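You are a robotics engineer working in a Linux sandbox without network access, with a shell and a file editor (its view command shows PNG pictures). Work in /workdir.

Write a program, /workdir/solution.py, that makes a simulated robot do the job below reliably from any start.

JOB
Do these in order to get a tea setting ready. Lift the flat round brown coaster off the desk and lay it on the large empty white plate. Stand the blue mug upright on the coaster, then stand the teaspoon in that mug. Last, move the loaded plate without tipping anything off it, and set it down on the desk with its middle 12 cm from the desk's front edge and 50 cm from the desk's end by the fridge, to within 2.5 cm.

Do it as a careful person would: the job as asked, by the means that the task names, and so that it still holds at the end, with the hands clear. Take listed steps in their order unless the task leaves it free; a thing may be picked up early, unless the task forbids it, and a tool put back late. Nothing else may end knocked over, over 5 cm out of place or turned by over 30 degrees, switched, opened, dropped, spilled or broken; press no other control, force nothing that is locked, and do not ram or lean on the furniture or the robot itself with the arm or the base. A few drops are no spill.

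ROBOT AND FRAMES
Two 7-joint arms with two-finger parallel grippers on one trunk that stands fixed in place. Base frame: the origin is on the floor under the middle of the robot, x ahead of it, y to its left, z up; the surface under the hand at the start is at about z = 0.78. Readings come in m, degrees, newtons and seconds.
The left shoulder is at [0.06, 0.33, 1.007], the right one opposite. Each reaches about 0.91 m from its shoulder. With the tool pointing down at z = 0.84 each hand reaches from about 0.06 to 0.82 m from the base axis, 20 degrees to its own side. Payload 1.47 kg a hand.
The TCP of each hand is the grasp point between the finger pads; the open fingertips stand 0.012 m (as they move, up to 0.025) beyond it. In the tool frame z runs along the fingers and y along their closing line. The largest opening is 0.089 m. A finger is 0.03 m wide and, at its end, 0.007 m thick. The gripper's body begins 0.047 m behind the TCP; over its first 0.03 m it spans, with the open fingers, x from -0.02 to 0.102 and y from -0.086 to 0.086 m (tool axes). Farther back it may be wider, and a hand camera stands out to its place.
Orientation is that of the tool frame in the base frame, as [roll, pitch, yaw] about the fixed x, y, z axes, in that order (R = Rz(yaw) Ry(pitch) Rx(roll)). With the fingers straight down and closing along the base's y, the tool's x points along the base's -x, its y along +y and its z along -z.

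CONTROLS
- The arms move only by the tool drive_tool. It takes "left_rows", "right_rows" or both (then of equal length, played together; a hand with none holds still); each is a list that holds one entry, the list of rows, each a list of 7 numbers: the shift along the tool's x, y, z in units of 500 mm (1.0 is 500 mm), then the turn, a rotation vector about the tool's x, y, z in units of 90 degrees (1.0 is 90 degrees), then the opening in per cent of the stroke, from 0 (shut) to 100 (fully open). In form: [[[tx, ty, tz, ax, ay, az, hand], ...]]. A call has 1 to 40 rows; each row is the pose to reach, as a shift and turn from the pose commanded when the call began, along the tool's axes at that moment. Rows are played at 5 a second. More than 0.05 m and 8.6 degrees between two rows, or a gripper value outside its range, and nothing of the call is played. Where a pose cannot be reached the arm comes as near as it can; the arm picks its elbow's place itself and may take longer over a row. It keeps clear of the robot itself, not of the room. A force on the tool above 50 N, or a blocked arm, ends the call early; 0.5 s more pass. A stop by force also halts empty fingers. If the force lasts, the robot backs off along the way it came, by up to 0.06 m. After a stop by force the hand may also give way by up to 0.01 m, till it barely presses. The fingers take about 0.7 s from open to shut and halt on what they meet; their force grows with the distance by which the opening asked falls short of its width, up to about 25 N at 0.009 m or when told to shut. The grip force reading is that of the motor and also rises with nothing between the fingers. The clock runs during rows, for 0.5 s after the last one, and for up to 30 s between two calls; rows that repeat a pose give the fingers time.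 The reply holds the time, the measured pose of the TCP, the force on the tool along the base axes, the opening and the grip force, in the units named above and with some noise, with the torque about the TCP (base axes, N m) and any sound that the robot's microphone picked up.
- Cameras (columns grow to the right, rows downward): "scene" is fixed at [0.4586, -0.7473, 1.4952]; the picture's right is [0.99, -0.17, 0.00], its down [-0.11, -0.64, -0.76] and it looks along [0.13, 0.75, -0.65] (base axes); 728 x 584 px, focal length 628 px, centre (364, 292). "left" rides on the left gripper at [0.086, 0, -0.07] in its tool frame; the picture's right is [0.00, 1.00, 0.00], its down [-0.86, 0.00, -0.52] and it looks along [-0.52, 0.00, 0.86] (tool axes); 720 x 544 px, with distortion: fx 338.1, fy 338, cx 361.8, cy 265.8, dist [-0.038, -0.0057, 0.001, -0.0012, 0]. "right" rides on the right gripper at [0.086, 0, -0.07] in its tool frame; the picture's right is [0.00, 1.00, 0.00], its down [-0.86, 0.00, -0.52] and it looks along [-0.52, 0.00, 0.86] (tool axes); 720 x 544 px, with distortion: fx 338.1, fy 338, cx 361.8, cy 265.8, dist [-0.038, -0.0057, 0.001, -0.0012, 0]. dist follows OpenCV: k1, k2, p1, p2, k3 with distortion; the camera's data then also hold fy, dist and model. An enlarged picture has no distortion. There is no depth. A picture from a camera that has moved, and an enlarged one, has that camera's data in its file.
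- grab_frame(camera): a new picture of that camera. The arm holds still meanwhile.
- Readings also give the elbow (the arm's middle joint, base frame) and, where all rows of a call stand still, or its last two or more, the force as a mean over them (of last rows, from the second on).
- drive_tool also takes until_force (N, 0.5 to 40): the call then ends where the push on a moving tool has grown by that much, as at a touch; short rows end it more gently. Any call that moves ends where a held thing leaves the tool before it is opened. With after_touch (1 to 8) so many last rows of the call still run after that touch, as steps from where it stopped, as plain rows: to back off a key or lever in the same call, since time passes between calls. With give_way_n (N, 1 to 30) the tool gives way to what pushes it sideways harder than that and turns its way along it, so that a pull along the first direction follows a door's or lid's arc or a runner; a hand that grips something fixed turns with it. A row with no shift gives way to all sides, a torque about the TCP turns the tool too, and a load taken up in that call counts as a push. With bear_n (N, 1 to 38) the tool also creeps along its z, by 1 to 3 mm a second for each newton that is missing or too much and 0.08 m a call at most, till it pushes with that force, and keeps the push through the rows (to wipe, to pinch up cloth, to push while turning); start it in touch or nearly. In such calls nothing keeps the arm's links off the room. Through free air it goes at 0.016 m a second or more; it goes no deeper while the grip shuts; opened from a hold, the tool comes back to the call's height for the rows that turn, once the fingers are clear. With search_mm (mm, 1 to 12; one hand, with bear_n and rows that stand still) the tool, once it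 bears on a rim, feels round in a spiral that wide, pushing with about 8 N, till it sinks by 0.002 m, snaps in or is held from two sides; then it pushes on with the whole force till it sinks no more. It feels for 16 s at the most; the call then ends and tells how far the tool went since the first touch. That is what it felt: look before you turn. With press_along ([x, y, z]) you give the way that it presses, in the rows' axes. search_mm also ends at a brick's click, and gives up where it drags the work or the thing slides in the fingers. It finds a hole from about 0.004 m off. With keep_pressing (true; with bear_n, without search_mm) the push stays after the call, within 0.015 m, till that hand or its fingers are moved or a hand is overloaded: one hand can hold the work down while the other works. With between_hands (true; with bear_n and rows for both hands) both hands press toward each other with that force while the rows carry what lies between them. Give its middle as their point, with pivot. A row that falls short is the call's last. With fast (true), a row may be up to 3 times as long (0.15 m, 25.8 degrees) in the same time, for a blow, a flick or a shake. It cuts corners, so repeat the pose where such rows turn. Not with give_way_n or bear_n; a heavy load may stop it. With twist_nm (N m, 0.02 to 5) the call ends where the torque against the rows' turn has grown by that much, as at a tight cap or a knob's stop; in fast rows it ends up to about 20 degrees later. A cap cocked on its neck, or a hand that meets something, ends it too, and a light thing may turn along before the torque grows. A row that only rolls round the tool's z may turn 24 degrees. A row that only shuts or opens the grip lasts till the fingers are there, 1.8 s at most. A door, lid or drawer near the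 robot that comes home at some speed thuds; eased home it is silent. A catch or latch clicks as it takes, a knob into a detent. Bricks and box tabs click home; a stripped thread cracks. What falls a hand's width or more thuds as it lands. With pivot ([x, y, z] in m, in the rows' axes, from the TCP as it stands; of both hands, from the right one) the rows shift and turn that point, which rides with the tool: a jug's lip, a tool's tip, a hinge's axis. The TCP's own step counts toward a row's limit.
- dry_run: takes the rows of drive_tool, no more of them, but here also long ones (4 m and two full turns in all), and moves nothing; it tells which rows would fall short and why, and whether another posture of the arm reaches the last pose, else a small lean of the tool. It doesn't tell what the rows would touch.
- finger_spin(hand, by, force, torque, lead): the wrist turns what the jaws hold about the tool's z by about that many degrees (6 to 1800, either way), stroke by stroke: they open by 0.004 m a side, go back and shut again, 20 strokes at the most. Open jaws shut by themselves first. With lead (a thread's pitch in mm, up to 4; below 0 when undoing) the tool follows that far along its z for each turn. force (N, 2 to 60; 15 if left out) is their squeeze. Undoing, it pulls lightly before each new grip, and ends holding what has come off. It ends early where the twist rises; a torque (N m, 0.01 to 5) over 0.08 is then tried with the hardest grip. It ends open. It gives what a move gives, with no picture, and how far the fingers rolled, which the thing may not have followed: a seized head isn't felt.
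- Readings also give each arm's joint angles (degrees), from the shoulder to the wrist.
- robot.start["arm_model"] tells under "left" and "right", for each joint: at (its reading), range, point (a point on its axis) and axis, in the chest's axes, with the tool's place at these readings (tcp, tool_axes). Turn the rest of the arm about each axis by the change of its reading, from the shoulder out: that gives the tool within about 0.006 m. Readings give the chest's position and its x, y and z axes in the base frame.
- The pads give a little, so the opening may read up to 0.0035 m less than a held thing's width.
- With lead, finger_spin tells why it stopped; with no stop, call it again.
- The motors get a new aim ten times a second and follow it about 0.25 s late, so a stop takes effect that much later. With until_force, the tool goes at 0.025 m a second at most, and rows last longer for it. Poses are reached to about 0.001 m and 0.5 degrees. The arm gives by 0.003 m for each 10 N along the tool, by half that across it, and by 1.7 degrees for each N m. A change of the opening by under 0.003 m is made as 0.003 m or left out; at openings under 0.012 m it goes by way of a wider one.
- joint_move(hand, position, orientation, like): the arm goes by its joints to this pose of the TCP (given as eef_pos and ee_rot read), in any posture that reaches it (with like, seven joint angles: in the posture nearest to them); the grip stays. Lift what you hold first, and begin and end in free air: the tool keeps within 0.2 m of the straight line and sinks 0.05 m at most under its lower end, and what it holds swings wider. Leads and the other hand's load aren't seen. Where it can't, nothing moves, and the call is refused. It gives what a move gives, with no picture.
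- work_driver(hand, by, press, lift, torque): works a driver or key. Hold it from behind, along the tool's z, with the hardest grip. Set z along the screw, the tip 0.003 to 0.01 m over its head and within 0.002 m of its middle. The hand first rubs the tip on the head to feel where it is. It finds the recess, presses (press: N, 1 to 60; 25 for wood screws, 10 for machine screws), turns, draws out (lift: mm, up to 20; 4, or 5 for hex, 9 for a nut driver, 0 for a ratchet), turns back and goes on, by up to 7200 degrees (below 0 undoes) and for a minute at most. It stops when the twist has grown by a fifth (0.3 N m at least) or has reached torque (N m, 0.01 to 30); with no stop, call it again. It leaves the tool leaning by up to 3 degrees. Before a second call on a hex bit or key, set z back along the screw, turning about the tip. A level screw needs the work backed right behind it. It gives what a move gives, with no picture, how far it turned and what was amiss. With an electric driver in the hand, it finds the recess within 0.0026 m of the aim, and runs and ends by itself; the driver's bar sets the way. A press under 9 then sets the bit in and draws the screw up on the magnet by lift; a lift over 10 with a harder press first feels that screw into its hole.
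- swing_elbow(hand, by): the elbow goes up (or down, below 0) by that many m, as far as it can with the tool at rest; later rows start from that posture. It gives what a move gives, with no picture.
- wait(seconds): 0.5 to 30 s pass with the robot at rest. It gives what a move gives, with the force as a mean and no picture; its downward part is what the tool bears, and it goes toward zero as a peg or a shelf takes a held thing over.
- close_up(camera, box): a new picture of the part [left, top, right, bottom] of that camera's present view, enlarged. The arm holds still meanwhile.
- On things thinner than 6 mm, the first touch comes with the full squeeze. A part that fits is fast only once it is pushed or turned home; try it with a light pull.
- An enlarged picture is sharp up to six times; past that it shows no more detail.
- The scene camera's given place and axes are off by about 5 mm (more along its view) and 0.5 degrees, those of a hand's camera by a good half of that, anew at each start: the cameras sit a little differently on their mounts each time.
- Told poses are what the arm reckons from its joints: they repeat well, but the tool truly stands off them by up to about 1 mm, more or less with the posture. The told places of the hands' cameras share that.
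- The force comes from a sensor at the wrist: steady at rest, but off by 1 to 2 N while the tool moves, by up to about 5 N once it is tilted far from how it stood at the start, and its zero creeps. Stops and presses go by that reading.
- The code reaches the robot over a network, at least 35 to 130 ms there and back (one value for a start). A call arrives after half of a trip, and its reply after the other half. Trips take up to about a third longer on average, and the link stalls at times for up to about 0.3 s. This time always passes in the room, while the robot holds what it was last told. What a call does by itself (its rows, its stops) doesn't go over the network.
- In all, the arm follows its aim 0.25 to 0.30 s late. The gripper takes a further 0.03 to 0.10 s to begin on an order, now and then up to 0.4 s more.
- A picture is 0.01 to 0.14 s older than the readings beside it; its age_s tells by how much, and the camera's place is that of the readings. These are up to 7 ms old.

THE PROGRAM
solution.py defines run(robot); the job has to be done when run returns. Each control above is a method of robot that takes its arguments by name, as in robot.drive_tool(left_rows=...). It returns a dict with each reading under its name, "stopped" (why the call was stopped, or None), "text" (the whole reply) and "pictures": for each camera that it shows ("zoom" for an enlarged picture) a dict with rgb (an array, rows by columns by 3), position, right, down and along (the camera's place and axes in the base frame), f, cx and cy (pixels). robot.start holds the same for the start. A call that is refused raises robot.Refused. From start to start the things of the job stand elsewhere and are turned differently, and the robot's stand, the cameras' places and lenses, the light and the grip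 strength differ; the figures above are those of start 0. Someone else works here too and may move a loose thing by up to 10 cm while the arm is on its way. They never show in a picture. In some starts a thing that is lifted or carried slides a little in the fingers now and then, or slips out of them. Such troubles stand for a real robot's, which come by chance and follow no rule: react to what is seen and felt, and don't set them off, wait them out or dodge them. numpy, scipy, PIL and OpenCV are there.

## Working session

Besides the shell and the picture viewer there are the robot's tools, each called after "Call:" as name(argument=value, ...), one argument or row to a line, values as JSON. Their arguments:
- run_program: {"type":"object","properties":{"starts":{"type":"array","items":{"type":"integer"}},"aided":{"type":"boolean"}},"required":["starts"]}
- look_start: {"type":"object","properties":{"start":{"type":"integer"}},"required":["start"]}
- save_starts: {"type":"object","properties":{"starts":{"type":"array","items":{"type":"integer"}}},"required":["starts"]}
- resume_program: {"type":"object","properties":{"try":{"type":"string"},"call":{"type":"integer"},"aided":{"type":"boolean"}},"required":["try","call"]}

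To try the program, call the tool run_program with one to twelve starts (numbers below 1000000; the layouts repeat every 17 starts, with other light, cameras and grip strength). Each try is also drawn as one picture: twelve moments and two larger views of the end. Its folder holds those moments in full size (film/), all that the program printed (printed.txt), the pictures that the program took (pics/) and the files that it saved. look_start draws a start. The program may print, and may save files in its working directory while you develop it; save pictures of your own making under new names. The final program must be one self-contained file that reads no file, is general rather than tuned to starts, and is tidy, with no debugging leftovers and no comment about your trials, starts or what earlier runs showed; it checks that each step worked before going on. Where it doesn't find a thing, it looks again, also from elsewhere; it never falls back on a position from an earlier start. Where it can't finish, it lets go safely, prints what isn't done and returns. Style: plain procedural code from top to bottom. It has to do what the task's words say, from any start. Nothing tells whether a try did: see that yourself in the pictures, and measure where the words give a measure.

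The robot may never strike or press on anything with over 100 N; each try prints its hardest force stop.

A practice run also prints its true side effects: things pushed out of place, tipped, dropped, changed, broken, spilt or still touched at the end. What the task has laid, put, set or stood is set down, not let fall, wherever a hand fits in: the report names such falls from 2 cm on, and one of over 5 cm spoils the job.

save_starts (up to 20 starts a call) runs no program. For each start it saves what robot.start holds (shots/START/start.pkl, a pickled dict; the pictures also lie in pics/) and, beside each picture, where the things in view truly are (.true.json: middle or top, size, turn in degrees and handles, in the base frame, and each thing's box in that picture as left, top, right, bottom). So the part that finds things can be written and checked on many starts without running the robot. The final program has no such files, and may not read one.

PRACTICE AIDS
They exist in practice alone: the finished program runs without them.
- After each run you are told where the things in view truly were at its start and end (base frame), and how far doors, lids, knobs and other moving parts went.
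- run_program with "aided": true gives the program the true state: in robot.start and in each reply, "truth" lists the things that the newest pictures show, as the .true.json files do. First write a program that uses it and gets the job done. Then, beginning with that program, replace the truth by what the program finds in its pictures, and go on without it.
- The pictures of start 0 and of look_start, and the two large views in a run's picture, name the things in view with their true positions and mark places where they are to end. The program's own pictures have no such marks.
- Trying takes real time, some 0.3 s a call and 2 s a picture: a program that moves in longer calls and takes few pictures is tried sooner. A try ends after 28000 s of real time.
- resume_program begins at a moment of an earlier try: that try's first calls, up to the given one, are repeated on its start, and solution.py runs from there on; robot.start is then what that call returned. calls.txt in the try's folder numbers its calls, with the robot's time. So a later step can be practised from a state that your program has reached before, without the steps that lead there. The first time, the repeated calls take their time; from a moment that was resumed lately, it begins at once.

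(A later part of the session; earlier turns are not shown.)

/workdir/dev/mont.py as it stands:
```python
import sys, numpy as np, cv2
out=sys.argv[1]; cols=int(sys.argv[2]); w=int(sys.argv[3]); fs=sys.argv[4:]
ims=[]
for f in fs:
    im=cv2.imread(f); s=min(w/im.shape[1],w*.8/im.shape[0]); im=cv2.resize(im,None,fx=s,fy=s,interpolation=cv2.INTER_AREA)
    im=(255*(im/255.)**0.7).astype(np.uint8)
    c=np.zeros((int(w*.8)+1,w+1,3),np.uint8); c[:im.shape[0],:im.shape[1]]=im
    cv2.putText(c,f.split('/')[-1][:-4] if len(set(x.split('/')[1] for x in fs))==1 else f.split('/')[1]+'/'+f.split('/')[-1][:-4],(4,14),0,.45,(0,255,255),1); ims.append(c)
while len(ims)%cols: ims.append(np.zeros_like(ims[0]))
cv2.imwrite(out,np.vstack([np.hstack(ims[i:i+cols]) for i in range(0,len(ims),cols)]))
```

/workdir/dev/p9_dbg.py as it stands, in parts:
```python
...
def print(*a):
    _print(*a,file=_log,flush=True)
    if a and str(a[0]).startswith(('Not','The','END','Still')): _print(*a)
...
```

Call:
run_program(
  starts=[4012,4013,4014,4015,4016,4017,4018,4019,4020,4021,4022,4023],
  aided=false,
)

```text
start 4012: the program ran to its end; ended at 229 s after 157 calls; force stops 0; side effects: none; picture: runs/037_start4012/film.png
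truly, at the start (base frame, m): coaster middle [0.482, 0.204, 0.783], turned -38.0 degrees; side plate middle [0.594, -0.025, 0.79], turned 81.0 degrees; mug middle [0.917, 0.137, 0.827], turned -160.0 degrees; teaspoon middle [0.523, -0.289, 0.787], turned -159.0 degrees; desk top fridge end top [0.69, 0.21, 0.78], turned -90.0 degrees
truly, at the end (base frame, m): coaster middle [0.46, 0.119, 0.789], turned -38.0 degrees; side plate middle [0.461, 0.12, 0.79], turned 82.0 degrees; mug middle [0.44, 0.119, 0.84], turned 175.0 degrees; teaspoon middle [0.463, 0.135, 0.861], turned -104.0 degrees; desk top fridge end top [0.69, 0.21, 0.78], turned -90.0 degrees; green rag middle [0.453, 0.509, 0.787], its own corners [[0.347, 0.581, 0.783], [0.349, 0.566, 0.79], [0.526, 0.6, 0.79], [0.525, 0.603, 0.783]], 53% lying open; plum drink bottle middle [0.73, -0.55, 0.881], turned -82.0 degrees
truly, parts that move: chair seat turns from 0 (shut) to 360 (open) degrees: 0 at the start, 0 to 0 on the way, 0 at the end; top desk drawer slides from 0 (shut) to 340 (open) mm: 0 at the start, 0 to 0 on the way, 0 at the end
The tea setting is ready.

start 4013: the program ran to its end; ended at 224 s after 159 calls; force stops 0; side effects: none; picture: runs/037_start4013/film.png
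truly, at the start (base frame, m): coaster middle [0.547, 0.369, 0.783], turned -44.0 degrees; side plate middle [0.526, 0.059, 0.79], turned -170.0 degrees; mug middle [0.726, 0.08, 0.827], turned 144.0 degrees; teaspoon middle [0.489, -0.272, 0.787], turned -42.0 degrees; desk top fridge end top [0.69, 0.26, 0.78], turned -90.0 degrees
truly, at the end (base frame, m): coaster middle [0.459, 0.171, 0.789], turned -46.0 degrees; side plate middle [0.459, 0.174, 0.79], turned -170.0 degrees; mug middle [0.445, 0.176, 0.84], turned 146.0 degrees; teaspoon middle [0.462, 0.183, 0.861], turned -89.0 degrees; desk top fridge end top [0.69, 0.26, 0.78], turned -90.0 degrees; lid middle [0.73, -0.5, 0.978], turned -82.0 degrees; green rag middle [0.453, 0.559, 0.787], its own corners [[0.346, 0.631, 0.783], [0.349, 0.616, 0.79], [0.526, 0.65, 0.79], [0.525, 0.653, 0.783]], 53% lying open; plum drink bottle middle [0.73, -0.5, 0.881], turned -82.0 degrees
truly, parts that move: chair seat turns from 0 (shut) to 360 (open) degrees: 0 at the start, 0 to 0 on the way, 0 at the end; top desk drawer slides from 0 (shut) to 340 (open) mm: 0 at the start, 0 to 0 on the way, 0 at the end
The tea setting is ready.

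start 4014: the program ran to its end; ended at 351 s after 250 calls; force stops 0; side effects: none; picture: runs/037_start4014/film.png
truly, at the start (base frame, m): coaster middle [0.464, 0.274, 0.783], turned 6.0 degrees; side plate middle [0.486, 0.008, 0.79], turned 82.0 degrees; mug middle [0.913, 0.317, 0.827], turned 19.0 degrees; teaspoon middle [0.547, -0.304, 0.787], turned 79.0 degrees; desk top fridge end top [0.69, 0.26, 0.78], turned -90.0 degrees; green rag middle [0.453, 0.559, 0.787], its own corners [[0.347, 0.631, 0.783], [0.349, 0.616, 0.79], [0.526, 0.65, 0.79], [0.525, 0.653, 0.783]], 53% lying open
truly, at the end (base frame, m): coaster middle [0.467, 0.169, 0.789], turned 9.0 degrees; side plate middle [0.465, 0.169, 0.79], turned 82.0 degrees; mug middle [0.478, 0.159, 0.84], turned -35.0 degrees; teaspoon middle [0.465, 0.189, 0.863], turned -64.0 degrees; desk top fridge end top [0.69, 0.26, 0.78], turned -90.0 degrees; lid middle [0.73, -0.5, 0.978], turned -82.0 degrees; green rag middle [0.453, 0.559, 0.787], its own corners [[0.347, 0.631, 0.783], [0.349, 0.616, 0.79], [0.526, 0.65, 0.79], [0.525, 0.653, 0.783]], 53% lying open; plum drink bottle middle [0.73, -0.5, 0.881], turned -82.0 degrees
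truly, parts that move: chair seat turns from 0 (shut) to 360 (open) degrees: 0 at the start, 0 to 0 on the way, 0 at the end
The tea setting is ready.

start 4015: the program ran to its end; ended at 258 s after 158 calls; force stops 0; side effects: none; picture: runs/037_start4015/film.png
truly, at the start (base frame, m): coaster middle [0.495, 0.188, 0.783], turned -59.0 degrees; side plate middle [0.585, -0.082, 0.79], turned -171.0 degrees; mug middle [0.824, 0.156, 0.827], turned -13.0 degrees; teaspoon middle [0.65, -0.508, 0.787], turned -8.0 degrees; desk top fridge end top [0.69, 0.16, 0.78], turned -90.0 degrees
truly, at the end (base frame, m): coaster middle [0.455, 0.07, 0.789], turned -59.0 degrees; side plate middle [0.456, 0.071, 0.79], turned -171.0 degrees; mug middle [0.471, 0.057, 0.84], turned -34.0 degrees; teaspoon middle [0.459, 0.083, 0.861], turned -117.0 degrees; desk top fridge end top [0.69, 0.16, 0.78], turned -90.0 degrees; green rag middle [0.453, 0.459, 0.787], its own corners [[0.347, 0.531, 0.783], [0.349, 0.516, 0.79], [0.526, 0.55, 0.79], [0.525, 0.553, 0.783]], 53% lying open; lid middle [0.73, -0.6, 0.978], turned -82.0 degrees
truly, parts that move: chair seat turns from 0 (shut) to 360 (open) degrees: 0 at the start, 0 to 0 on the way, 0 at the end; surface cleaner bottle trigger turns from 0 (shut) to 20 (open) degrees: -0 at the start, -0 to -0 on the way, -0 at the end
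The tea setting is ready.

start 4016: the program ran to its end; ended at 149 s after 126 calls; force stops 0; side effects: coaster tipped; coaster on the floor; plate broken; picture: runs/037_start4016/film.png
truly, at the start (base frame, m): coaster middle [0.536, 0.283, 0.783], turned 141.0 degrees; side plate middle [0.428, -0.131, 0.79], turned 86.0 degrees; mug middle [0.722, 0.2, 0.827], turned -134.0 degrees; teaspoon middle [0.485, -0.456, 0.787], turned -88.0 degrees; desk top fridge end top [0.69, 0.21, 0.78], turned -90.0 degrees
truly, at the end (base frame, m): side plate middle [8.046, -26.552, -60.01], turned 108.0 degrees; mug middle [0.428, -0.124, 0.827], turned -177.0 degrees; teaspoon middle [0.485, -0.456, 0.787], turned -88.0 degrees; desk top fridge end top [0.69, 0.21, 0.78], turned -90.0 degrees; green rag middle [0.453, 0.509, 0.787], its own corners [[0.347, 0.581, 0.783], [0.349, 0.566, 0.79], [0.526, 0.6, 0.79], [0.525, 0.603, 0.783]], 53% lying open; lid middle [0.73, -0.55, 0.978], turned -82.0 degrees; plum drink bottle middle [0.73, -0.55, 0.881], turned -82.0 degrees
truly, parts that move: chair seat turns from 0 (shut) to 360 (open) degrees: 0 at the start, 0 to 0 on the way, 0 at the end; top desk drawer slides from 0 (shut) to 340 (open) mm: 0 at the start, 0 to 0 on the way, 0 at the end; surface cleaner bottle trigger turns from 0 (shut) to 20 (open) degrees: -0 at the start, -0 to -0 on the way, -0 at the end
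Not done: mug on the coaster, teaspoon in the mug, plate at its place, setting whole at the end (the plate is not to be seen).

start 4017: the program ran to its end; ended at 239 s after 158 calls; force stops 0; side effects: none; picture: runs/037_start4017/film.png
truly, at the start (base frame, m): coaster middle [0.575, 0.21, 0.783], turned 61.0 degrees; side plate middle [0.576, -0.081, 0.79], turned 2.0 degrees; mug middle [0.803, 0.191, 0.827], turned -158.0 degrees; teaspoon middle [0.445, -0.272, 0.787], turned 31.0 degrees; desk top fridge end top [0.69, 0.21, 0.78], turned -90.0 degrees
truly, at the end (base frame, m): coaster middle [0.462, 0.123, 0.789], turned 60.0 degrees; side plate middle [0.46, 0.12, 0.79], turned 1.0 degrees; mug middle [0.446, 0.126, 0.84], turned 175.0 degrees; teaspoon middle [0.468, 0.145, 0.862], turned -107.0 degrees; desk top fridge end top [0.69, 0.21, 0.78], turned -90.0 degrees; green rag middle [0.453, 0.509, 0.787], its own corners [[0.347, 0.581, 0.783], [0.349, 0.566, 0.79], [0.526, 0.6, 0.79], [0.525, 0.603, 0.783]], 53% lying open; lid middle [0.73, -0.55, 0.978], turned -82.0 degrees; plum drink bottle middle [0.73, -0.55, 0.881], turned -82.0 degrees
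truly, parts that move: chair seat turns from 0 (shut) to 360 (open) degrees: 0 at the start, 0 to 0 on the way, 0 at the end; top desk drawer slides from 0 (shut) to 340 (open) mm: 0 at the start, 0 to 0 on the way, 0 at the end; middle desk drawer slides from 0 (shut) to 340 (open) mm: 0 at the start, 0 to 0 on the way, 0 at the end
The tea setting is ready.

start 4018: the program ran to its end; ended at 322 s after 204 calls; force stops 0; side effects: none; picture: runs/037_start4018/film.png
truly, at the start (base frame, m): coaster middle [0.486, 0.264, 0.783], turned 139.0 degrees; side plate middle [0.608, -0.02, 0.79], turned 6.0 degrees; mug middle [0.79, 0.223, 0.827], turned 42.0 degrees; teaspoon middle [0.597, -0.197, 0.787], turned 165.0 degrees; desk top fridge end top [0.69, 0.26, 0.78], turned -90.0 degrees
truly, at the end (base frame, m): coaster middle [0.463, 0.177, 0.789], turned 150.0 degrees; side plate middle [0.464, 0.175, 0.79], turned 18.0 degrees; mug middle [0.478, 0.188, 0.84], turned 32.0 degrees; teaspoon middle [0.459, 0.198, 0.862], turned -86.0 degrees; desk top fridge end top [0.69, 0.26, 0.78], turned -90.0 degrees; lid middle [0.73, -0.5, 0.978], turned -82.0 degrees; green rag middle [0.453, 0.559, 0.787], its own corners [[0.347, 0.631, 0.783], [0.349, 0.616, 0.79], [0.526, 0.65, 0.79], [0.525, 0.653, 0.783]], 53% lying open; plum drink bottle middle [0.73, -0.5, 0.881], turned -82.0 degrees
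truly, parts that move: chair seat turns from 0 (shut) to 360 (open) degrees: 0 at the start, 0 to 0 on the way, 0 at the end
The tea setting is ready.

start 4019: the program ran to its end; ended at 258 s after 162 calls; force stops 0; side effects: coaster was dragged, not carried; picture: runs/037_start4019/film.png
truly, at the start (base frame, m): coaster middle [0.673, 0.167, 0.783], turned 167.0 degrees; side plate middle [0.795, -0.017, 0.79], turned -179.0 degrees; mug middle [0.934, 0.175, 0.827], turned 90.0 degrees; teaspoon middle [0.492, -0.273, 0.787], turned 41.0 degrees; desk top fridge end top [0.74, 0.26, 0.78], turned -90.0 degrees
truly, at the end (base frame, m): coaster middle [0.63, 0.193, 0.783], turned 167.0 degrees; side plate middle [0.795, -0.017, 0.79], turned -179.0 degrees; mug middle [0.934, 0.175, 0.827], turned 90.0 degrees; teaspoon middle [0.492, -0.273, 0.787], turned 41.0 degrees; desk top fridge end top [0.74, 0.26, 0.78], turned -90.0 degrees; green rag middle [0.503, 0.559, 0.787], its own corners [[0.397, 0.631, 0.783], [0.399, 0.616, 0.79], [0.576, 0.65, 0.79], [0.575, 0.653, 0.783]], 53% lying open
truly, parts that move: wide desk drawer slides from 0 (shut) to 340 (open) mm: 0 at the start, 0 to 0 on the way, 0 at the end; chair seat turns from 0 (shut) to 360 (open) degrees: 0 at the start, 0 to 0 on the way, 0 at the end
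Not done: coaster on the plate, mug on the coaster, teaspoon in the mug, plate at its place, setting whole at the end (the coaster would not go onto the plate).

start 4020: the program ran to its end; ended at 237 s after 156 calls; force stops 0; side effects: none; picture: runs/037_start4020/film.png
truly, at the start (base frame, m): coaster middle [0.463, 0.182, 0.783], turned -155.0 degrees; side plate middle [0.622, -0.034, 0.79], turned -95.0 degrees; mug middle [0.929, 0.256, 0.827], turned -152.0 degrees; teaspoon middle [0.437, -0.323, 0.787], turned -170.0 degrees; desk top fridge end top [0.69, 0.21, 0.78], turned -90.0 degrees
truly, at the end (base frame, m): coaster middle [0.464, 0.117, 0.789], turned -154.0 degrees; side plate middle [0.462, 0.12, 0.79], turned -96.0 degrees; mug middle [0.447, 0.114, 0.84], turned -179.0 degrees; teaspoon middle [0.471, 0.134, 0.862], turned -97.0 degrees; desk top fridge end top [0.69, 0.21, 0.78], turned -90.0 degrees; green rag middle [0.453, 0.509, 0.787], its own corners [[0.346, 0.581, 0.783], [0.349, 0.566, 0.79], [0.526, 0.6, 0.79], [0.525, 0.603, 0.783]], 53% lying open; lid middle [0.73, -0.55, 0.978], turned -82.0 degrees; plum drink bottle middle [0.73, -0.55, 0.881], turned -82.0 degrees
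truly, parts that move: chair seat turns from 0 (shut) to 360 (open) degrees: 0 at the start, 0 to 0 on the way, 0 at the end; top desk drawer slides from 0 (shut) to 340 (open) mm: 0 at the start, 0 to 0 on the way, 0 at the end
The tea setting is ready.

start 4021: the program ran to its end; ended at 323 s after 207 calls; force stops 0; side effects: none; picture: runs/037_start4021/film.png
truly, at the start (base frame, m): coaster middle [0.635, 0.304, 0.783], turned -149.0 degrees; side plate middle [0.536, -0.048, 0.79], turned 1.0 degrees; mug middle [0.744, 0.145, 0.827], turned 88.0 degrees; teaspoon middle [0.398, -0.308, 0.787], turned -127.0 degrees; desk top fridge end top [0.69, 0.21, 0.78], turned -90.0 degrees
truly, at the end (base frame, m): coaster middle [0.461, 0.123, 0.789], turned -124.0 degrees; side plate middle [0.463, 0.123, 0.79], turned 19.0 degrees; mug middle [0.475, 0.141, 0.84], turned 53.0 degrees; teaspoon middle [0.464, 0.147, 0.862], turned -89.0 degrees; desk top fridge end top [0.69, 0.21, 0.78], turned -90.0 degrees; green rag middle [0.453, 0.509, 0.787], its own corners [[0.346, 0.581, 0.783], [0.349, 0.566, 0.79], [0.526, 0.6, 0.79], [0.525, 0.603, 0.783]], 53% lying open; lid middle [0.73, -0.55, 0.978], turned -82.0 degrees; plum drink bottle middle [0.73, -0.55, 0.881], turned -82.0 degrees
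truly, parts that move: chair seat turns from 0 (shut) to 360 (open) degrees: 0 at the start, 0 to 0 on the way, 0 at the end; top desk drawer slides from 0 (shut) to 340 (open) mm: 0 at the start, 0 to 0 on the way, 0 at the end
The tea setting is ready.

start 4022: the program ran to its end; ended at 269 s after 177 calls; force stops 0; side effects: none; picture: runs/037_start4022/film.png
truly, at the start (base frame, m): coaster middle [0.448, 0.234, 0.783], turned -124.0 degrees; side plate middle [0.519, -0.07, 0.79], turned -5.0 degrees; mug middle [0.829, 0.07, 0.827], turned -122.0 degrees; teaspoon middle [0.504, -0.436, 0.787], turned 25.0 degrees; desk top fridge end top [0.69, 0.21, 0.78], turned -90.0 degrees
truly, at the end (base frame, m): coaster middle [0.458, 0.125, 0.789], turned -124.0 degrees; side plate middle [0.461, 0.125, 0.79], turned -4.0 degrees; mug middle [0.445, 0.114, 0.84], turned -141.0 degrees; teaspoon middle [0.462, 0.142, 0.86], turned -102.0 degrees; desk top fridge end top [0.69, 0.21, 0.78], turned -90.0 degrees; green rag middle [0.453, 0.509, 0.787], its own corners [[0.347, 0.581, 0.783], [0.349, 0.566, 0.79], [0.526, 0.6, 0.79], [0.525, 0.603, 0.783]], 53% lying open; lid middle [0.73, -0.55, 0.978], turned -82.0 degrees; plum drink bottle middle [0.73, -0.55, 0.881], turned -82.0 degrees
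truly, parts that move: chair seat turns from 0 (shut) to 360 (open) degrees: 0 at the start, 0 to 0 on the way, 0 at the end; wide desk drawer slides from 0 (shut) to 340 (open) mm: 0 at the start, 0 to 0 on the way, 0 at the end
The tea setting is ready.

start 4023: the program ran to its end; ended at 248 s after 159 calls; force stops 0; side effects: none; picture: runs/037_start4023/film.png
truly, at the start (base frame, m): coaster middle [0.44, 0.109, 0.783], turned 8.0 degrees; side plate middle [0.676, 0.11, 0.79], turned 95.0 degrees; mug middle [0.642, 0.345, 0.827], turned -128.0 degrees; teaspoon middle [0.548, -0.374, 0.787], turned -175.0 degrees; desk top fridge end top [0.69, 0.21, 0.78], turned -90.0 degrees
truly, at the end (base frame, m): coaster middle [0.463, 0.114, 0.789], turned 9.0 degrees; side plate middle [0.464, 0.118, 0.79], turned 95.0 degrees; mug middle [0.448, 0.098, 0.84], turned -149.0 degrees; teaspoon middle [0.467, 0.123, 0.86], turned -96.0 degrees; desk top fridge end top [0.69, 0.21, 0.78], turned -90.0 degrees; green rag middle [0.453, 0.509, 0.787], its own corners [[0.347, 0.581, 0.783], [0.349, 0.566, 0.79], [0.526, 0.6, 0.79], [0.525, 0.603, 0.783]], 53% lying open; lid middle [0.73, -0.55, 0.978], turned -82.0 degrees; plum drink bottle middle [0.73, -0.55, 0.881], turned -82.0 degrees
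truly, parts that move: chair seat turns from 0 (shut) to 360 (open) degrees: 0 at the start, 0 to 0 on the way, 0 at the end; wide desk drawer slides from 0 (shut) to 340 (open) mm: 0 at the start, 0 to 0 on the way, 0 at the end; top desk drawer slides from 0 (shut) to 340 (open) mm: 0 at the start, 0 to 0 on the way, 0 at the end
The tea setting is ready.
```

View /workdir/runs/037_start4016/film.png

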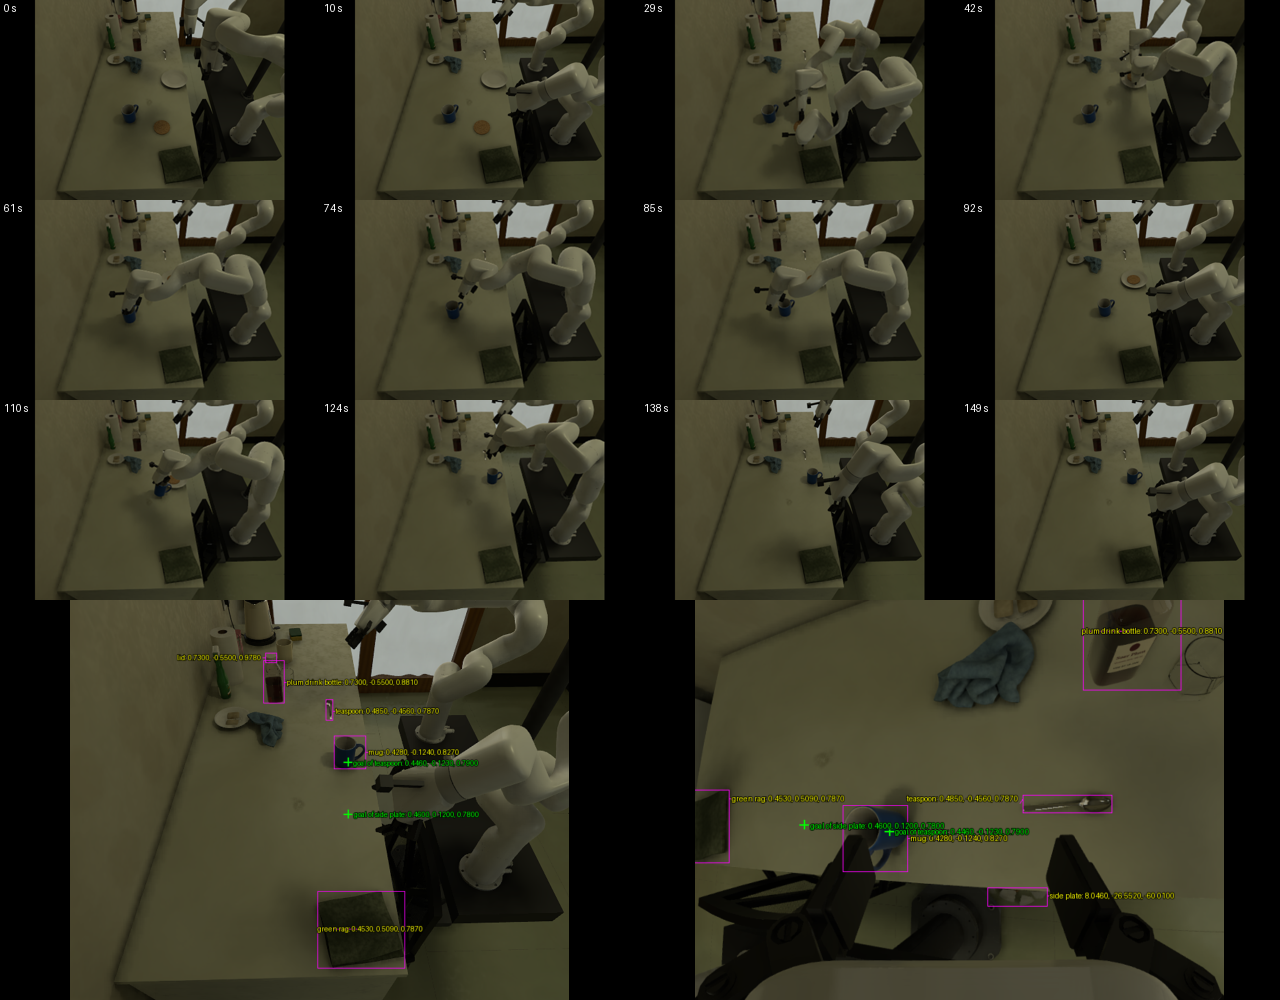

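View /workdir/runs/037_start4019/film.png

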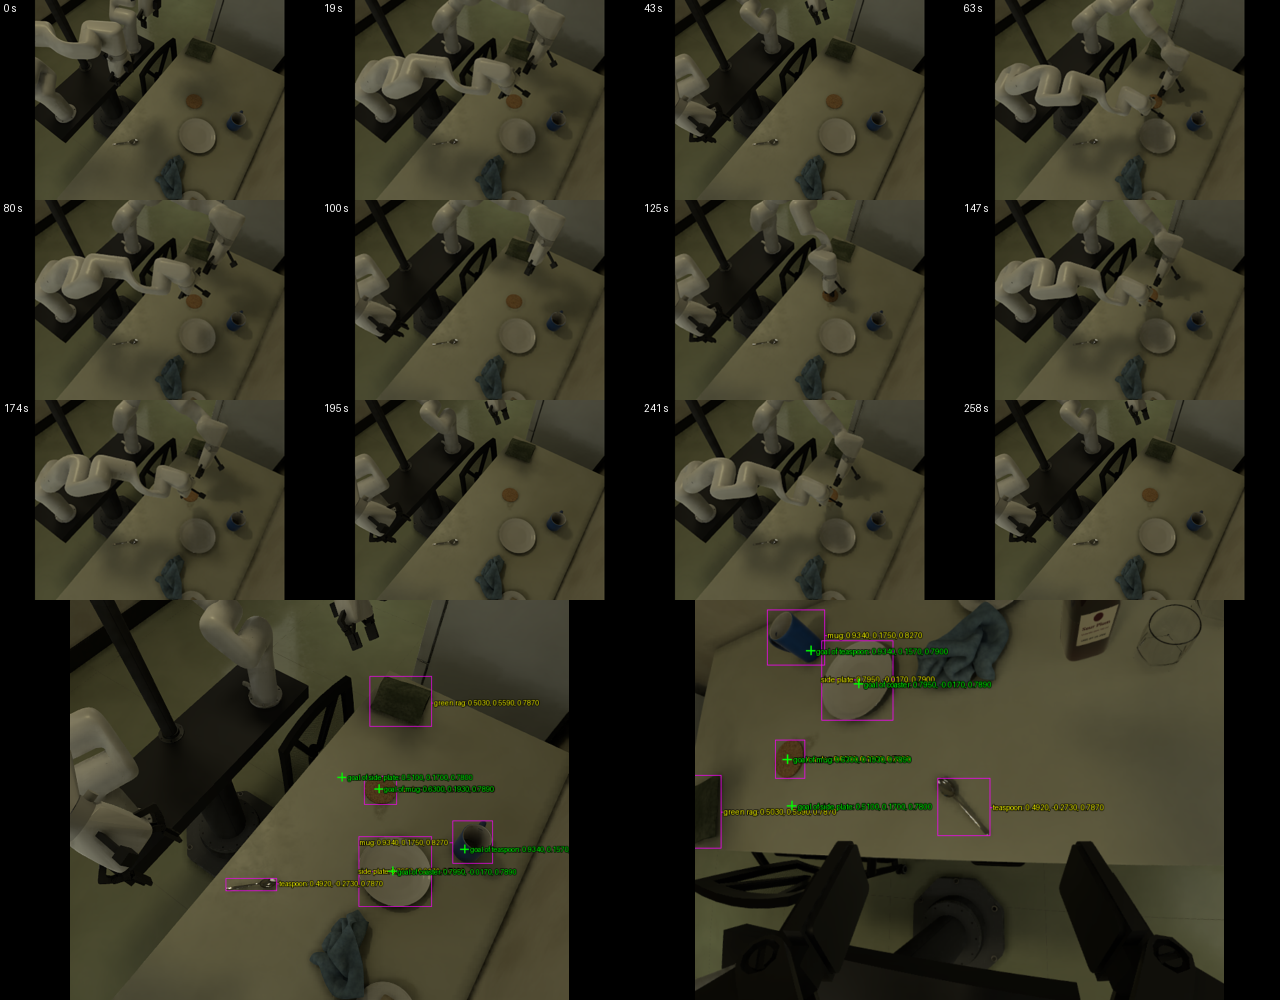

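```bash
cd /workdir; for r in 037_start4016 037_start4019; do echo $r; cat runs/$r/calls.txt | awk '{printf "%s %s %s|", $1,$2,substr($4,1,1)} NR%14==0{print ""}'; echo; ls runs/$r/pics | grep png | sed 's/.png//' | tr '\n' ' '; echo; done
```

```text
037_start4016
1 3.4 j|2 4.4 d|3 4.5 g|4 7.9 j|5 9.3 j|6 10.3 d|7 10.3 g|8 10.4 g|9 10.5 g|10 13.7 j|11 16.2 j|12 18.0 d|13 18.0 g|14 18.1 g|
15 23.0 d|16 23.1 g|17 23.1 g|18 25.4 d|19 27.4 d|20 29.3 d|21 29.4 g|22 29.5 g|23 31.9 d|24 33.1 d|25 35.3 d|26 42.0 d|27 42.1 g|28 42.2 g|
29 45.1 d|30 45.2 g|31 45.3 g|32 47.0 d|33 49.6 d|34 51.0 j|35 52.9 j|36 54.2 d|37 54.3 g|38 54.4 g|39 54.5 g|40 57.3 j|41 58.7 d|42 58.7 g|
43 61.2 d|44 61.3 g|45 62.9 d|46 63.0 g|47 65.4 d|48 65.5 g|49 65.5 g|50 67.2 d|51 69.6 d|52 69.7 g|53 72.2 d|54 73.8 d|55 75.6 d|56 77.6 j|
57 79.0 d|58 79.0 g|59 79.1 g|60 79.2 g|61 81.3 j|62 82.7 d|63 82.8 g|64 85.3 d|65 85.3 g|66 86.6 d|67 88.2 d|68 90.3 j|69 91.7 d|70 91.8 g|
71 91.9 g|72 92.0 g|73 94.2 j|74 96.1 d|75 96.1 g|76 98.6 d|77 98.7 g|78 100.3 d|79 100.4 g|80 102.8 d|81 102.9 g|82 103.0 g|83 104.6 d|84 107.0 d|
85 107.0 g|86 110.1 d|87 110.1 g|88 110.2 g|89 113.1 d|90 113.1 g|91 113.2 g|92 115.5 d|93 115.5 g|94 115.6 g|95 117.9 d|96 117.9 g|97 118.0 g|98 120.9 d|
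99 122.3 d|100 124.1 d|101 126.0 j|102 127.4 d|103 127.5 g|104 127.5 g|105 127.6 g|106 130.3 j|107 132.2 j|108 133.2 d|109 133.3 g|110 133.4 g|111 133.5 g|112 135.2 j|
113 136.7 j|114 137.7 d|115 137.8 g|116 137.8 g|117 137.9 g|118 139.7 j|119 142.0 j|120 143.7 d|121 143.8 g|122 143.9 g|123 143.9 g|124 145.9 j|125 147.6 j|126 148.6 d|

000_left 000_right 000_scene 003_left 008_left 009_right 010_scene 015_left 016_right 019_left 020_right 025_left 026_right 033_left 034_right 036_left 037_right 044_left 045_right 046_scene 049_left 052_left 054_left 056_left 057_right 061_right 069_left 070_right 071_scene 074_left 077_left 083_left 084_right 085_scene 088_left 091_left 093_left 095_left 096_right 100_right 102_left 104_right 106_left 107_right 109_left 110_right 113_left 114_right 121_left 122_right 123_scene 127_left 128_right 129_scene 133_left 134_right 135_scene 139_left 140_right 141_scene 
037_start4019
1 3.4 j|2 4.5 d|3 4.6 g|4 8.1 j|5 9.6 j|6 10.6 d|7 10.7 g|8 10.8 g|9 11.0 g|10 15.8 j|11 18.6 j|12 20.4 d|13 20.5 g|14 20.6 g|
15 25.6 d|16 25.7 g|17 25.8 g|18 28.1 d|19 30.2 d|20 32.1 d|21 32.2 g|22 32.4 g|23 35.9 d|24 38.7 j|25 41.2 j|26 42.6 d|27 42.7 g|28 42.9 g|
29 43.0 g|30 46.5 j|31 49.5 j|32 51.4 d|33 51.5 g|34 51.6 g|35 56.5 d|36 56.6 g|37 56.8 g|38 59.1 d|39 61.2 d|40 63.1 d|41 63.2 g|42 63.3 g|
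43 66.1 d|44 68.8 j|45 71.3 j|46 73.0 d|47 73.1 g|48 73.2 g|49 73.3 g|50 76.7 j|51 80.2 j|52 82.9 d|53 83.0 g|54 83.1 g|55 88.1 d|56 88.2 g|
57 88.3 g|58 90.6 d|59 92.7 d|60 94.6 d|61 94.7 g|62 94.8 g|63 97.6 d|64 100.3 j|65 102.8 j|66 104.5 d|67 104.6 g|68 104.7 g|69 104.8 g|70 109.2 j|
71 111.1 d|72 111.2 g|73 113.3 d|74 118.8 d|75 122.0 d|76 125.3 d|77 128.0 d|78 130.0 j|79 131.6 d|80 131.8 g|81 131.9 g|82 132.0 g|83 135.9 j|84 139.4 j|
85 142.1 d|86 142.2 g|87 142.3 g|88 147.2 d|89 147.3 g|90 147.5 g|91 149.8 d|92 151.9 d|93 153.8 d|94 153.9 g|95 154.1 g|96 157.6 d|97 160.3 j|98 162.5 j|
99 164.2 d|100 164.3 g|101 164.4 g|102 164.5 g|103 167.7 j|104 171.3 j|105 173.9 d|106 174.0 g|107 174.2 g|108 179.1 d|109 179.2 g|110 179.3 g|111 181.6 d|112 183.7 d|
113 185.6 d|114 185.7 g|115 185.8 g|116 188.5 d|117 191.3 j|118 193.5 j|119 194.9 d|120 195.0 g|121 195.2 g|122 195.3 g|123 198.4 j|124 201.9 j|125 204.6 d|126 204.7 g|
127 204.8 g|128 209.8 d|129 209.9 g|130 210.0 g|131 212.3 d|132 214.4 d|133 216.2 d|134 216.4 g|135 216.5 g|136 219.2 d|137 222.0 j|138 224.2 j|139 225.6 d|140 225.8 g|
141 225.9 g|142 226.0 g|143 229.9 j|144 233.4 j|145 236.1 d|146 236.2 g|147 236.3 g|148 241.2 d|149 241.3 g|150 241.5 g|151 243.8 d|152 245.9 d|153 247.8 d|154 247.9 g|
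155 248.0 g|156 250.7 d|157 253.5 j|158 255.7 j|159 257.1 d|160 257.2 g|161 257.4 g|162 257.5 g|
000_left 000_right 000_scene 003_left 008_left 009_right 010_scene 015_left 016_right 019_left 020_right 025_left 026_right 032_left 033_right 034_scene 039_left 040_right 043_left 044_right 049_left 050_right 056_left 057_right 058_scene 063_left 064_right 067_left 068_right 073_left 074_right 080_left 081_right 082_scene 086_left 096_left 097_right 098_scene 103_left 104_right 107_left 108_right 112_left 113_right 119_left 120_right 121_scene 126_left 127_right 129_left 130_right 135_left 136_right 142_left 143_right 144_scene 148_left 149_right 152_left 153_right 157_left 158_right 164_left 165_right 166_scene 170_left 171_right 174_left 175_right 179_left 180_right 186_left 187_right 188_scene 
```

```bash
cd /workdir && P=runs/037_start4016/pics && python3 dev/mont.py dev/m.png 4 400 $P/056_left.png $P/057_right.png $P/071_scene.png $P/077_left.png $P/085_scene.png $P/095_left.png $P/096_right.png $P/100_right.png $P/102_left.png $P/104_right.png $P/106_left.png $P/107_right.png $P/109_left.png $P/110_right.png $P/113_left.png $P/114_right.png; P=runs/037_start4019/pics && python3 dev/mont.py dev/m2.png 4 400 $P/015_left.png $P/016_right.png $P/019_left.png $P/020_right.png $P/025_left.png $P/026_right.png $P/112_left.png $P/113_right.png
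```

```text
(no output)
```

View /workdir/dev/m.png

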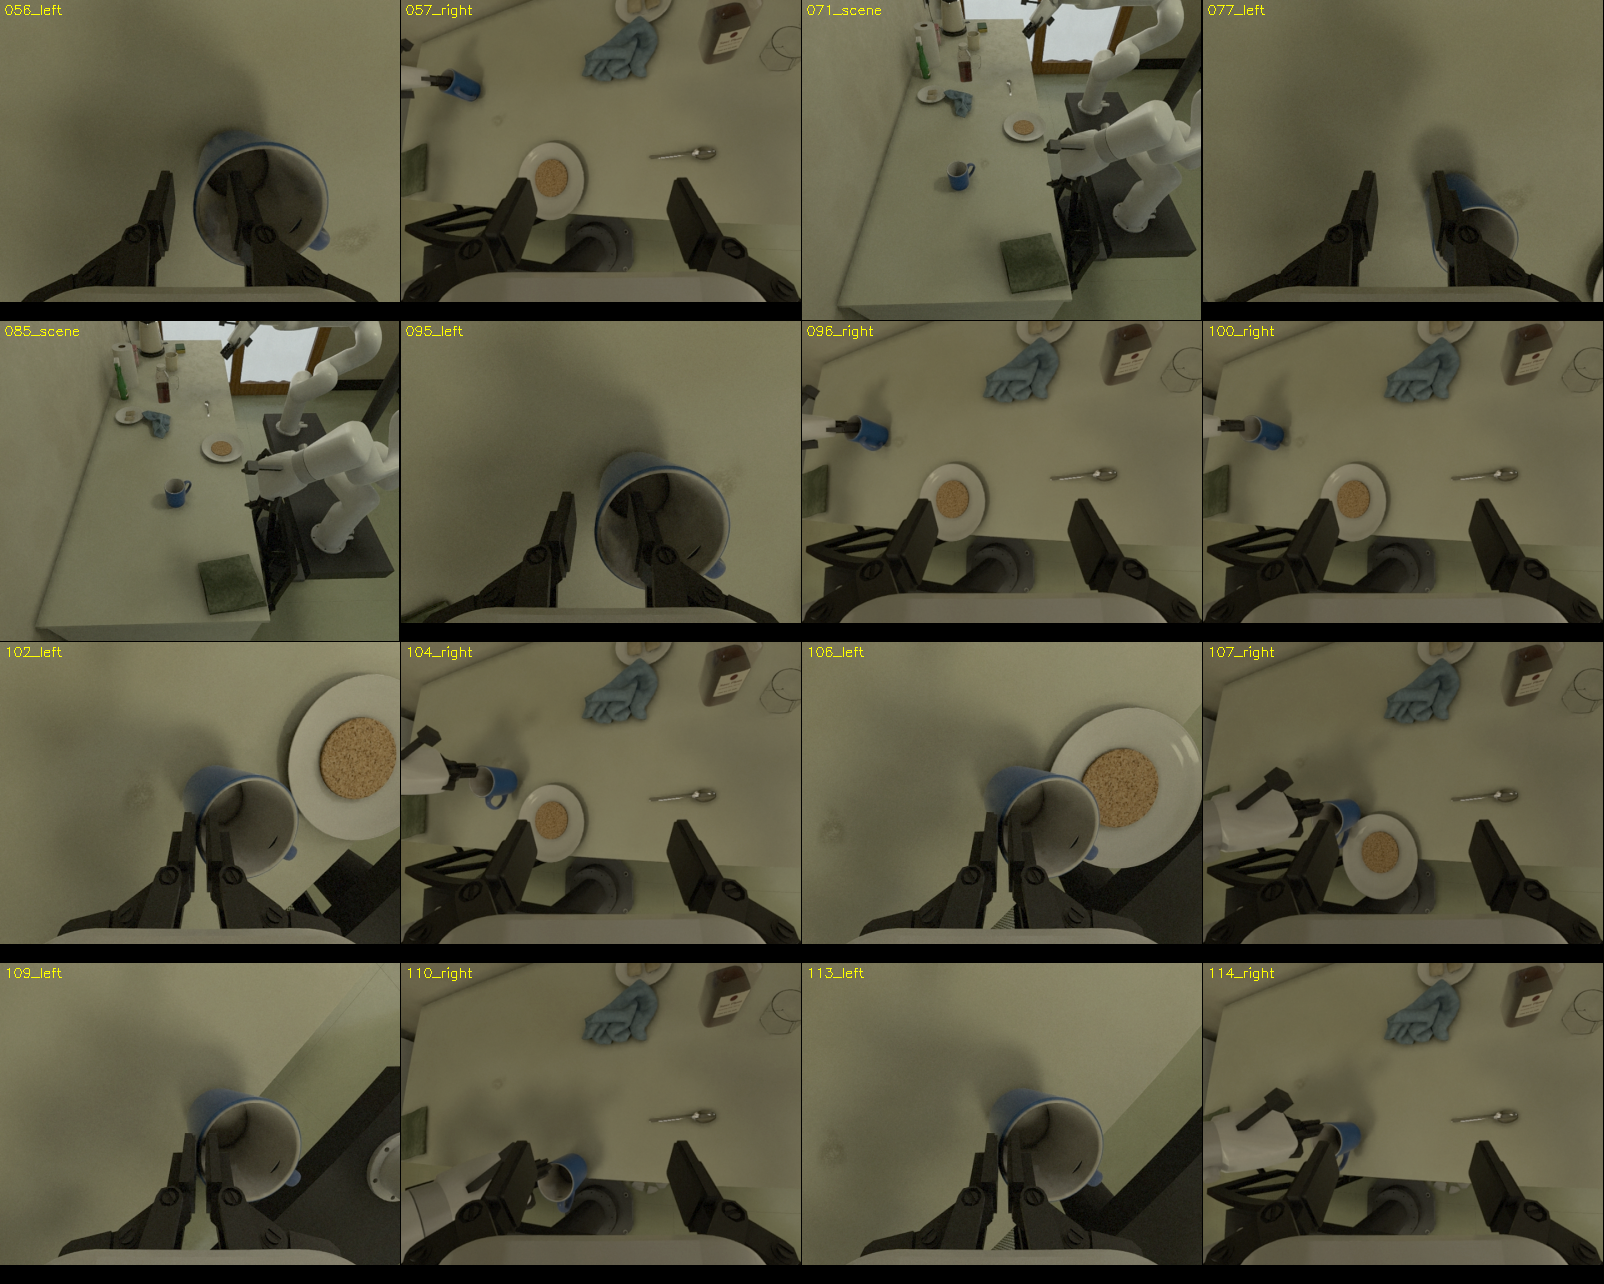

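View /workdir/dev/m2.png

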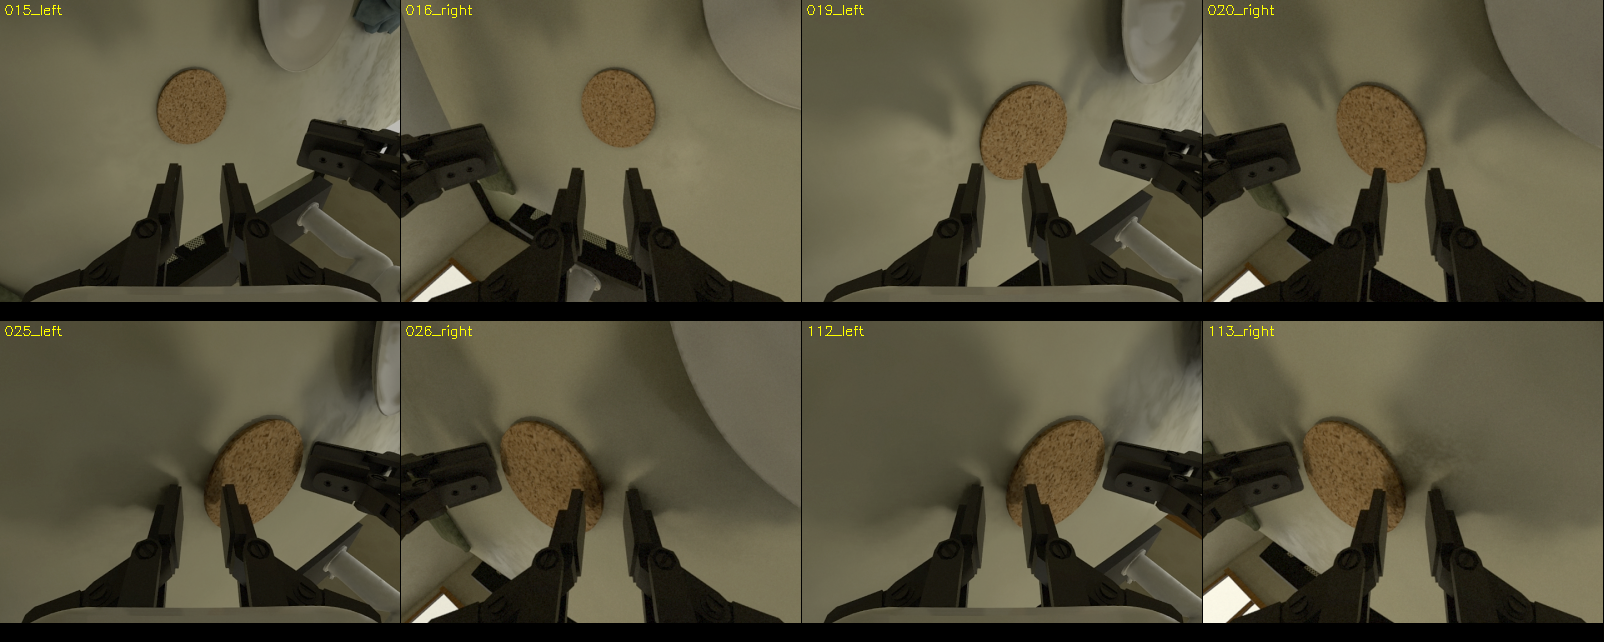

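```bash
cd /workdir && mkdir -p dev/old/final3 && cp dev/p?_*.py solution.py dev/old/final3/ && cat dev/mk.sh && cat dev/lg.sh && ls dev/old && grep -ln "resume" dev/*.py dev/old/* 2>/dev/null; diff <(cat runs/035*/solution.py | sed -n '/^def run/,/DEBUG OVERLAY/p') <(sed -n '/^def run/,$p' solution.py); tail -30 runs/035*/solution.py | head -5
```

```text
cd /workdir; cat dev/p0_head.py dev/p1_see.py dev/p2_move.py dev/p3_job.py > solution.py
[ "$1" = final ] || cat dev/p9_dbg.py >> solution.py
python3 -c "import ast;ast.parse(open('solution.py').read())"
# compact log: lg.sh run [from-call] [to-call]
awk -v a=${2:-0} -v b=${3:-99999} '/^#/{n=substr($1,2)+0} n>=a&&n<=b' /workdir/runs/$1/log.txt | grep -v "search:\|handle_bearing\|park:\|swing:" | sed 's/<[a-z_]*:[0-9]*//; s/ q\[[^]]*\]//g; s/stopped in row/row/; s/the force on the tool changed by as much.*/touch/' | cut -c1-${W:-190}
final1
final2
final3
p0_head.py
p1_see.py
p2_move.py
p3_job.py
p9_dbg.py
v24
v26
v30
26,34d25
< 
< 
< # ---- DEBUG OVERLAY (development only)
< def run(robot):
<     for t in robot.start.get('truth') or []: _D['truth'][t['name']]=t
<     try: _run(robot)
<     finally:
<         _pk.dump({'pics':_D['pics'],'arm_model':robot.start['arm_model'],'S':{k:S.get(k) for k in('desk','desk colour','corner','inward','along','goal','arm')}},open('dbg.pkl','wb'))
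<         print('END calls',_D['n'],'t',S['readings']['time_s'])
        for h in hs:
            if r[h+'_elbow'][2]<1.05: print('      LOW ELBOW',h,r[h+'_elbow'])
    return r
def develop(pic,camera):
    p=_develop(pic,camera); p['camera']=camera; p['n']=_D['n']
```

```bash
cd /workdir && cat > dev/probe.py <<'EOF'
def run(robot):
    s=robot.start
    print({k:v for k,v in s.items() if k.startswith('left_') and 'joint' not in k and 'elbow' not in k})
    r=robot.wait(seconds=1); print('wait',r['left_ft_force'],r['left_wrist_torque'],r['left_opening'],r['left_grip_force'])
    for c in('right','scene'):
        r=robot.grab_frame(camera=c)
    print([(t['name'],t['centre'],t['yaw'],t['tilt'],t['foot_top_z']) for t in r['truth'] if t['name'] in('mug','side plate','coaster')])
EOF
cp dev/probe.py solution.py
```

```text
(no output)
```

Call:
resume_program(
  try="037_start4016",
  call=83,
  aided=true,
)

```text
start 4016: the program ran to its end; ended at 106 s after 3 calls; force stops 0; side effects: mug is still touched; picture: runs/038_start4016/film.png
truly, at the start (base frame, m): coaster middle [0.536, 0.283, 0.783], turned 141.0 degrees; side plate middle [0.428, -0.131, 0.79], turned 86.0 degrees; mug middle [0.722, 0.2, 0.827], turned -134.0 degrees; teaspoon middle [0.485, -0.456, 0.787], turned -88.0 degrees; desk top fridge end top [0.69, 0.21, 0.78], turned -90.0 degrees
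truly, at the end (base frame, m): coaster middle [0.434, -0.13, 0.789], turned 140.0 degrees; side plate middle [0.428, -0.131, 0.79], turned 86.0 degrees; mug middle [0.628, 0.156, 0.828], turned -143.0 degrees; teaspoon middle [0.485, -0.456, 0.787], turned -88.0 degrees; desk top fridge end top [0.69, 0.21, 0.78], turned -90.0 degrees; wide desk drawer middle [0.552, 0.224, 0.67], slid to 0.0 (shut 0.0, open 0.34); green rag middle [0.453, 0.509, 0.787], its own corners [[0.347, 0.581, 0.783], [0.349, 0.566, 0.79], [0.526, 0.6, 0.79], [0.525, 0.603, 0.783]], 53% lying open; lid middle [0.73, -0.55, 0.978], turned -82.0 degrees; plum drink bottle middle [0.73, -0.55, 0.881], turned -82.0 degrees
truly, parts that move: wide desk drawer slides from 0 (shut) to 340 (open) mm: 0 at the start, 0 to 0 on the way, 0 at the end; chair seat turns from 0 (shut) to 360 (open) degrees: 0 at the start, 0 to 0 on the way, 0 at the end; top desk drawer slides from 0 (shut) to 340 (open) mm: 0 at the start, 0 to 0 on the way, 0 at the end; middle desk drawer slides from 0 (shut) to 340 (open) mm: 0 at the start, 0 to 0 on the way, 0 at the end
{'left_eef_pos': [0.6478, 0.2009, 0.8737], 'left_ee_rot': [179.9, -19.8, -15.7], 'left_ft_force': [0.5, -1.8, 0.6], 'left_mean force': [0.21, -0.98, 0.28], 'left_wrist_torque': [-0.06, 0.07, 0.08], 'left_opening': 0.0093, 'left_grip_force': 28.3}
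wait [0.4, -1.5, 0.6] [-0.1, 0.05, 0.06] 0.0093 27.4
[('coaster', [0.434, -0.13, 0.789], 140.0, 0, [0.786, 0.792]), ('side plate', [0.428, -0.131, 0.79], 86.0, 0, [0.78, 0.8]), ('mug', [0.628, 0.156, 0.828], -143.0, 0, [0.78, 0.875])]
```

Call:
resume_program(
  try="037_start4016",
  call=84,
  aided=true,
)

```text
start 4016: the program ran to its end; ended at 109 s after 3 calls; force stops 0; side effects: mug is still touched; picture: runs/039_start4016/film.png
truly, at the start (base frame, m): coaster middle [0.536, 0.283, 0.783], turned 141.0 degrees; side plate middle [0.428, -0.131, 0.79], turned 86.0 degrees; mug middle [0.722, 0.2, 0.827], turned -134.0 degrees; teaspoon middle [0.485, -0.456, 0.787], turned -88.0 degrees; desk top fridge end top [0.69, 0.21, 0.78], turned -90.0 degrees
truly, at the end (base frame, m): coaster middle [0.434, -0.13, 0.789], turned 140.0 degrees; side plate middle [0.428, -0.131, 0.79], turned 86.0 degrees; mug middle [0.62, 0.16, 0.862], turned -143.0 degrees; teaspoon middle [0.485, -0.456, 0.787], turned -88.0 degrees; desk top fridge end top [0.69, 0.21, 0.78], turned -90.0 degrees; green rag middle [0.453, 0.509, 0.787], its own corners [[0.347, 0.581, 0.783], [0.349, 0.566, 0.79], [0.526, 0.6, 0.79], [0.525, 0.603, 0.783]], 53% lying open; lid middle [0.73, -0.55, 0.978], turned -82.0 degrees; plum drink bottle middle [0.73, -0.55, 0.881], turned -82.0 degrees
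{'left_eef_pos': [0.6396, 0.2039, 0.9083], 'left_ee_rot': [-179.9, -20.0, -15.9], 'left_ft_force': [-0.1, -0.4, -2.7], 'left_mean force': [-0.19, -0.4, -2.76], 'left_wrist_torque': [0.18, -0.03, 0.01], 'left_opening': 0.0087, 'left_grip_force': 28.3}
wait [-0.1, -0.6, -2.6] [0.2, -0.04, 0.03] 0.0087 27.4
[('coaster', [0.434, -0.13, 0.789], 140.0, 0, [0.786, 0.792]), ('side plate', [0.428, -0.131, 0.79], 86.0, 0, [0.78, 0.8]), ('mug', [0.62, 0.16, 0.862], -143.0, 1, [0.813, 0.91])]
```

Call:
resume_program(
  try="037_start4016",
  call=86,
  aided=true,
)

```text
start 4016: the program ran to its end; ended at 112 s after 3 calls; force stops 0; side effects: mug is still touched; picture: runs/040_start4016/film.png
truly, at the start (base frame, m): coaster middle [0.536, 0.283, 0.783], turned 141.0 degrees; side plate middle [0.428, -0.131, 0.79], turned 86.0 degrees; mug middle [0.722, 0.2, 0.827], turned -134.0 degrees; teaspoon middle [0.485, -0.456, 0.787], turned -88.0 degrees; desk top fridge end top [0.69, 0.21, 0.78], turned -90.0 degrees
truly, at the end (base frame, m): coaster middle [0.434, -0.13, 0.789], turned 140.0 degrees; side plate middle [0.428, -0.131, 0.79], turned 86.0 degrees; mug middle [0.51, 0.01, 0.87], turned -178.0 degrees; teaspoon middle [0.485, -0.456, 0.787], turned -88.0 degrees; desk top fridge end top [0.69, 0.21, 0.78], turned -90.0 degrees; lid middle [0.73, -0.55, 0.978], turned -82.0 degrees; blue rag middle [0.743, -0.321, 0.804], its own corners [[0.734, -0.284, 0.783], [0.684, -0.386, 0.783], [0.815, -0.365, 0.786], [0.717, -0.213, 0.783]], 31% lying open; plum drink bottle middle [0.73, -0.55, 0.881], turned -82.0 degrees
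{'left_eef_pos': [0.5511, 0.0351, 0.9168], 'left_ee_rot': [-179.8, -20.0, -50.7], 'left_ft_force': [0.0, -0.1, -2.7], 'left_wrist_torque': [0.11, -0.08, 0.01], 'left_opening': 0.0087, 'left_grip_force': 27.6}
wait [0.1, -0.5, -2.8] [0.17, -0.07, 0.02] 0.0087 27.9
[('coaster', [0.434, -0.13, 0.789], 140.0, 0, [0.786, 0.792]), ('side plate', [0.428, -0.131, 0.79], 86.0, 0, [0.78, 0.8]), ('mug', [0.51, 0.01, 0.87], -178.0, 1, [0.821, 0.918])]
```

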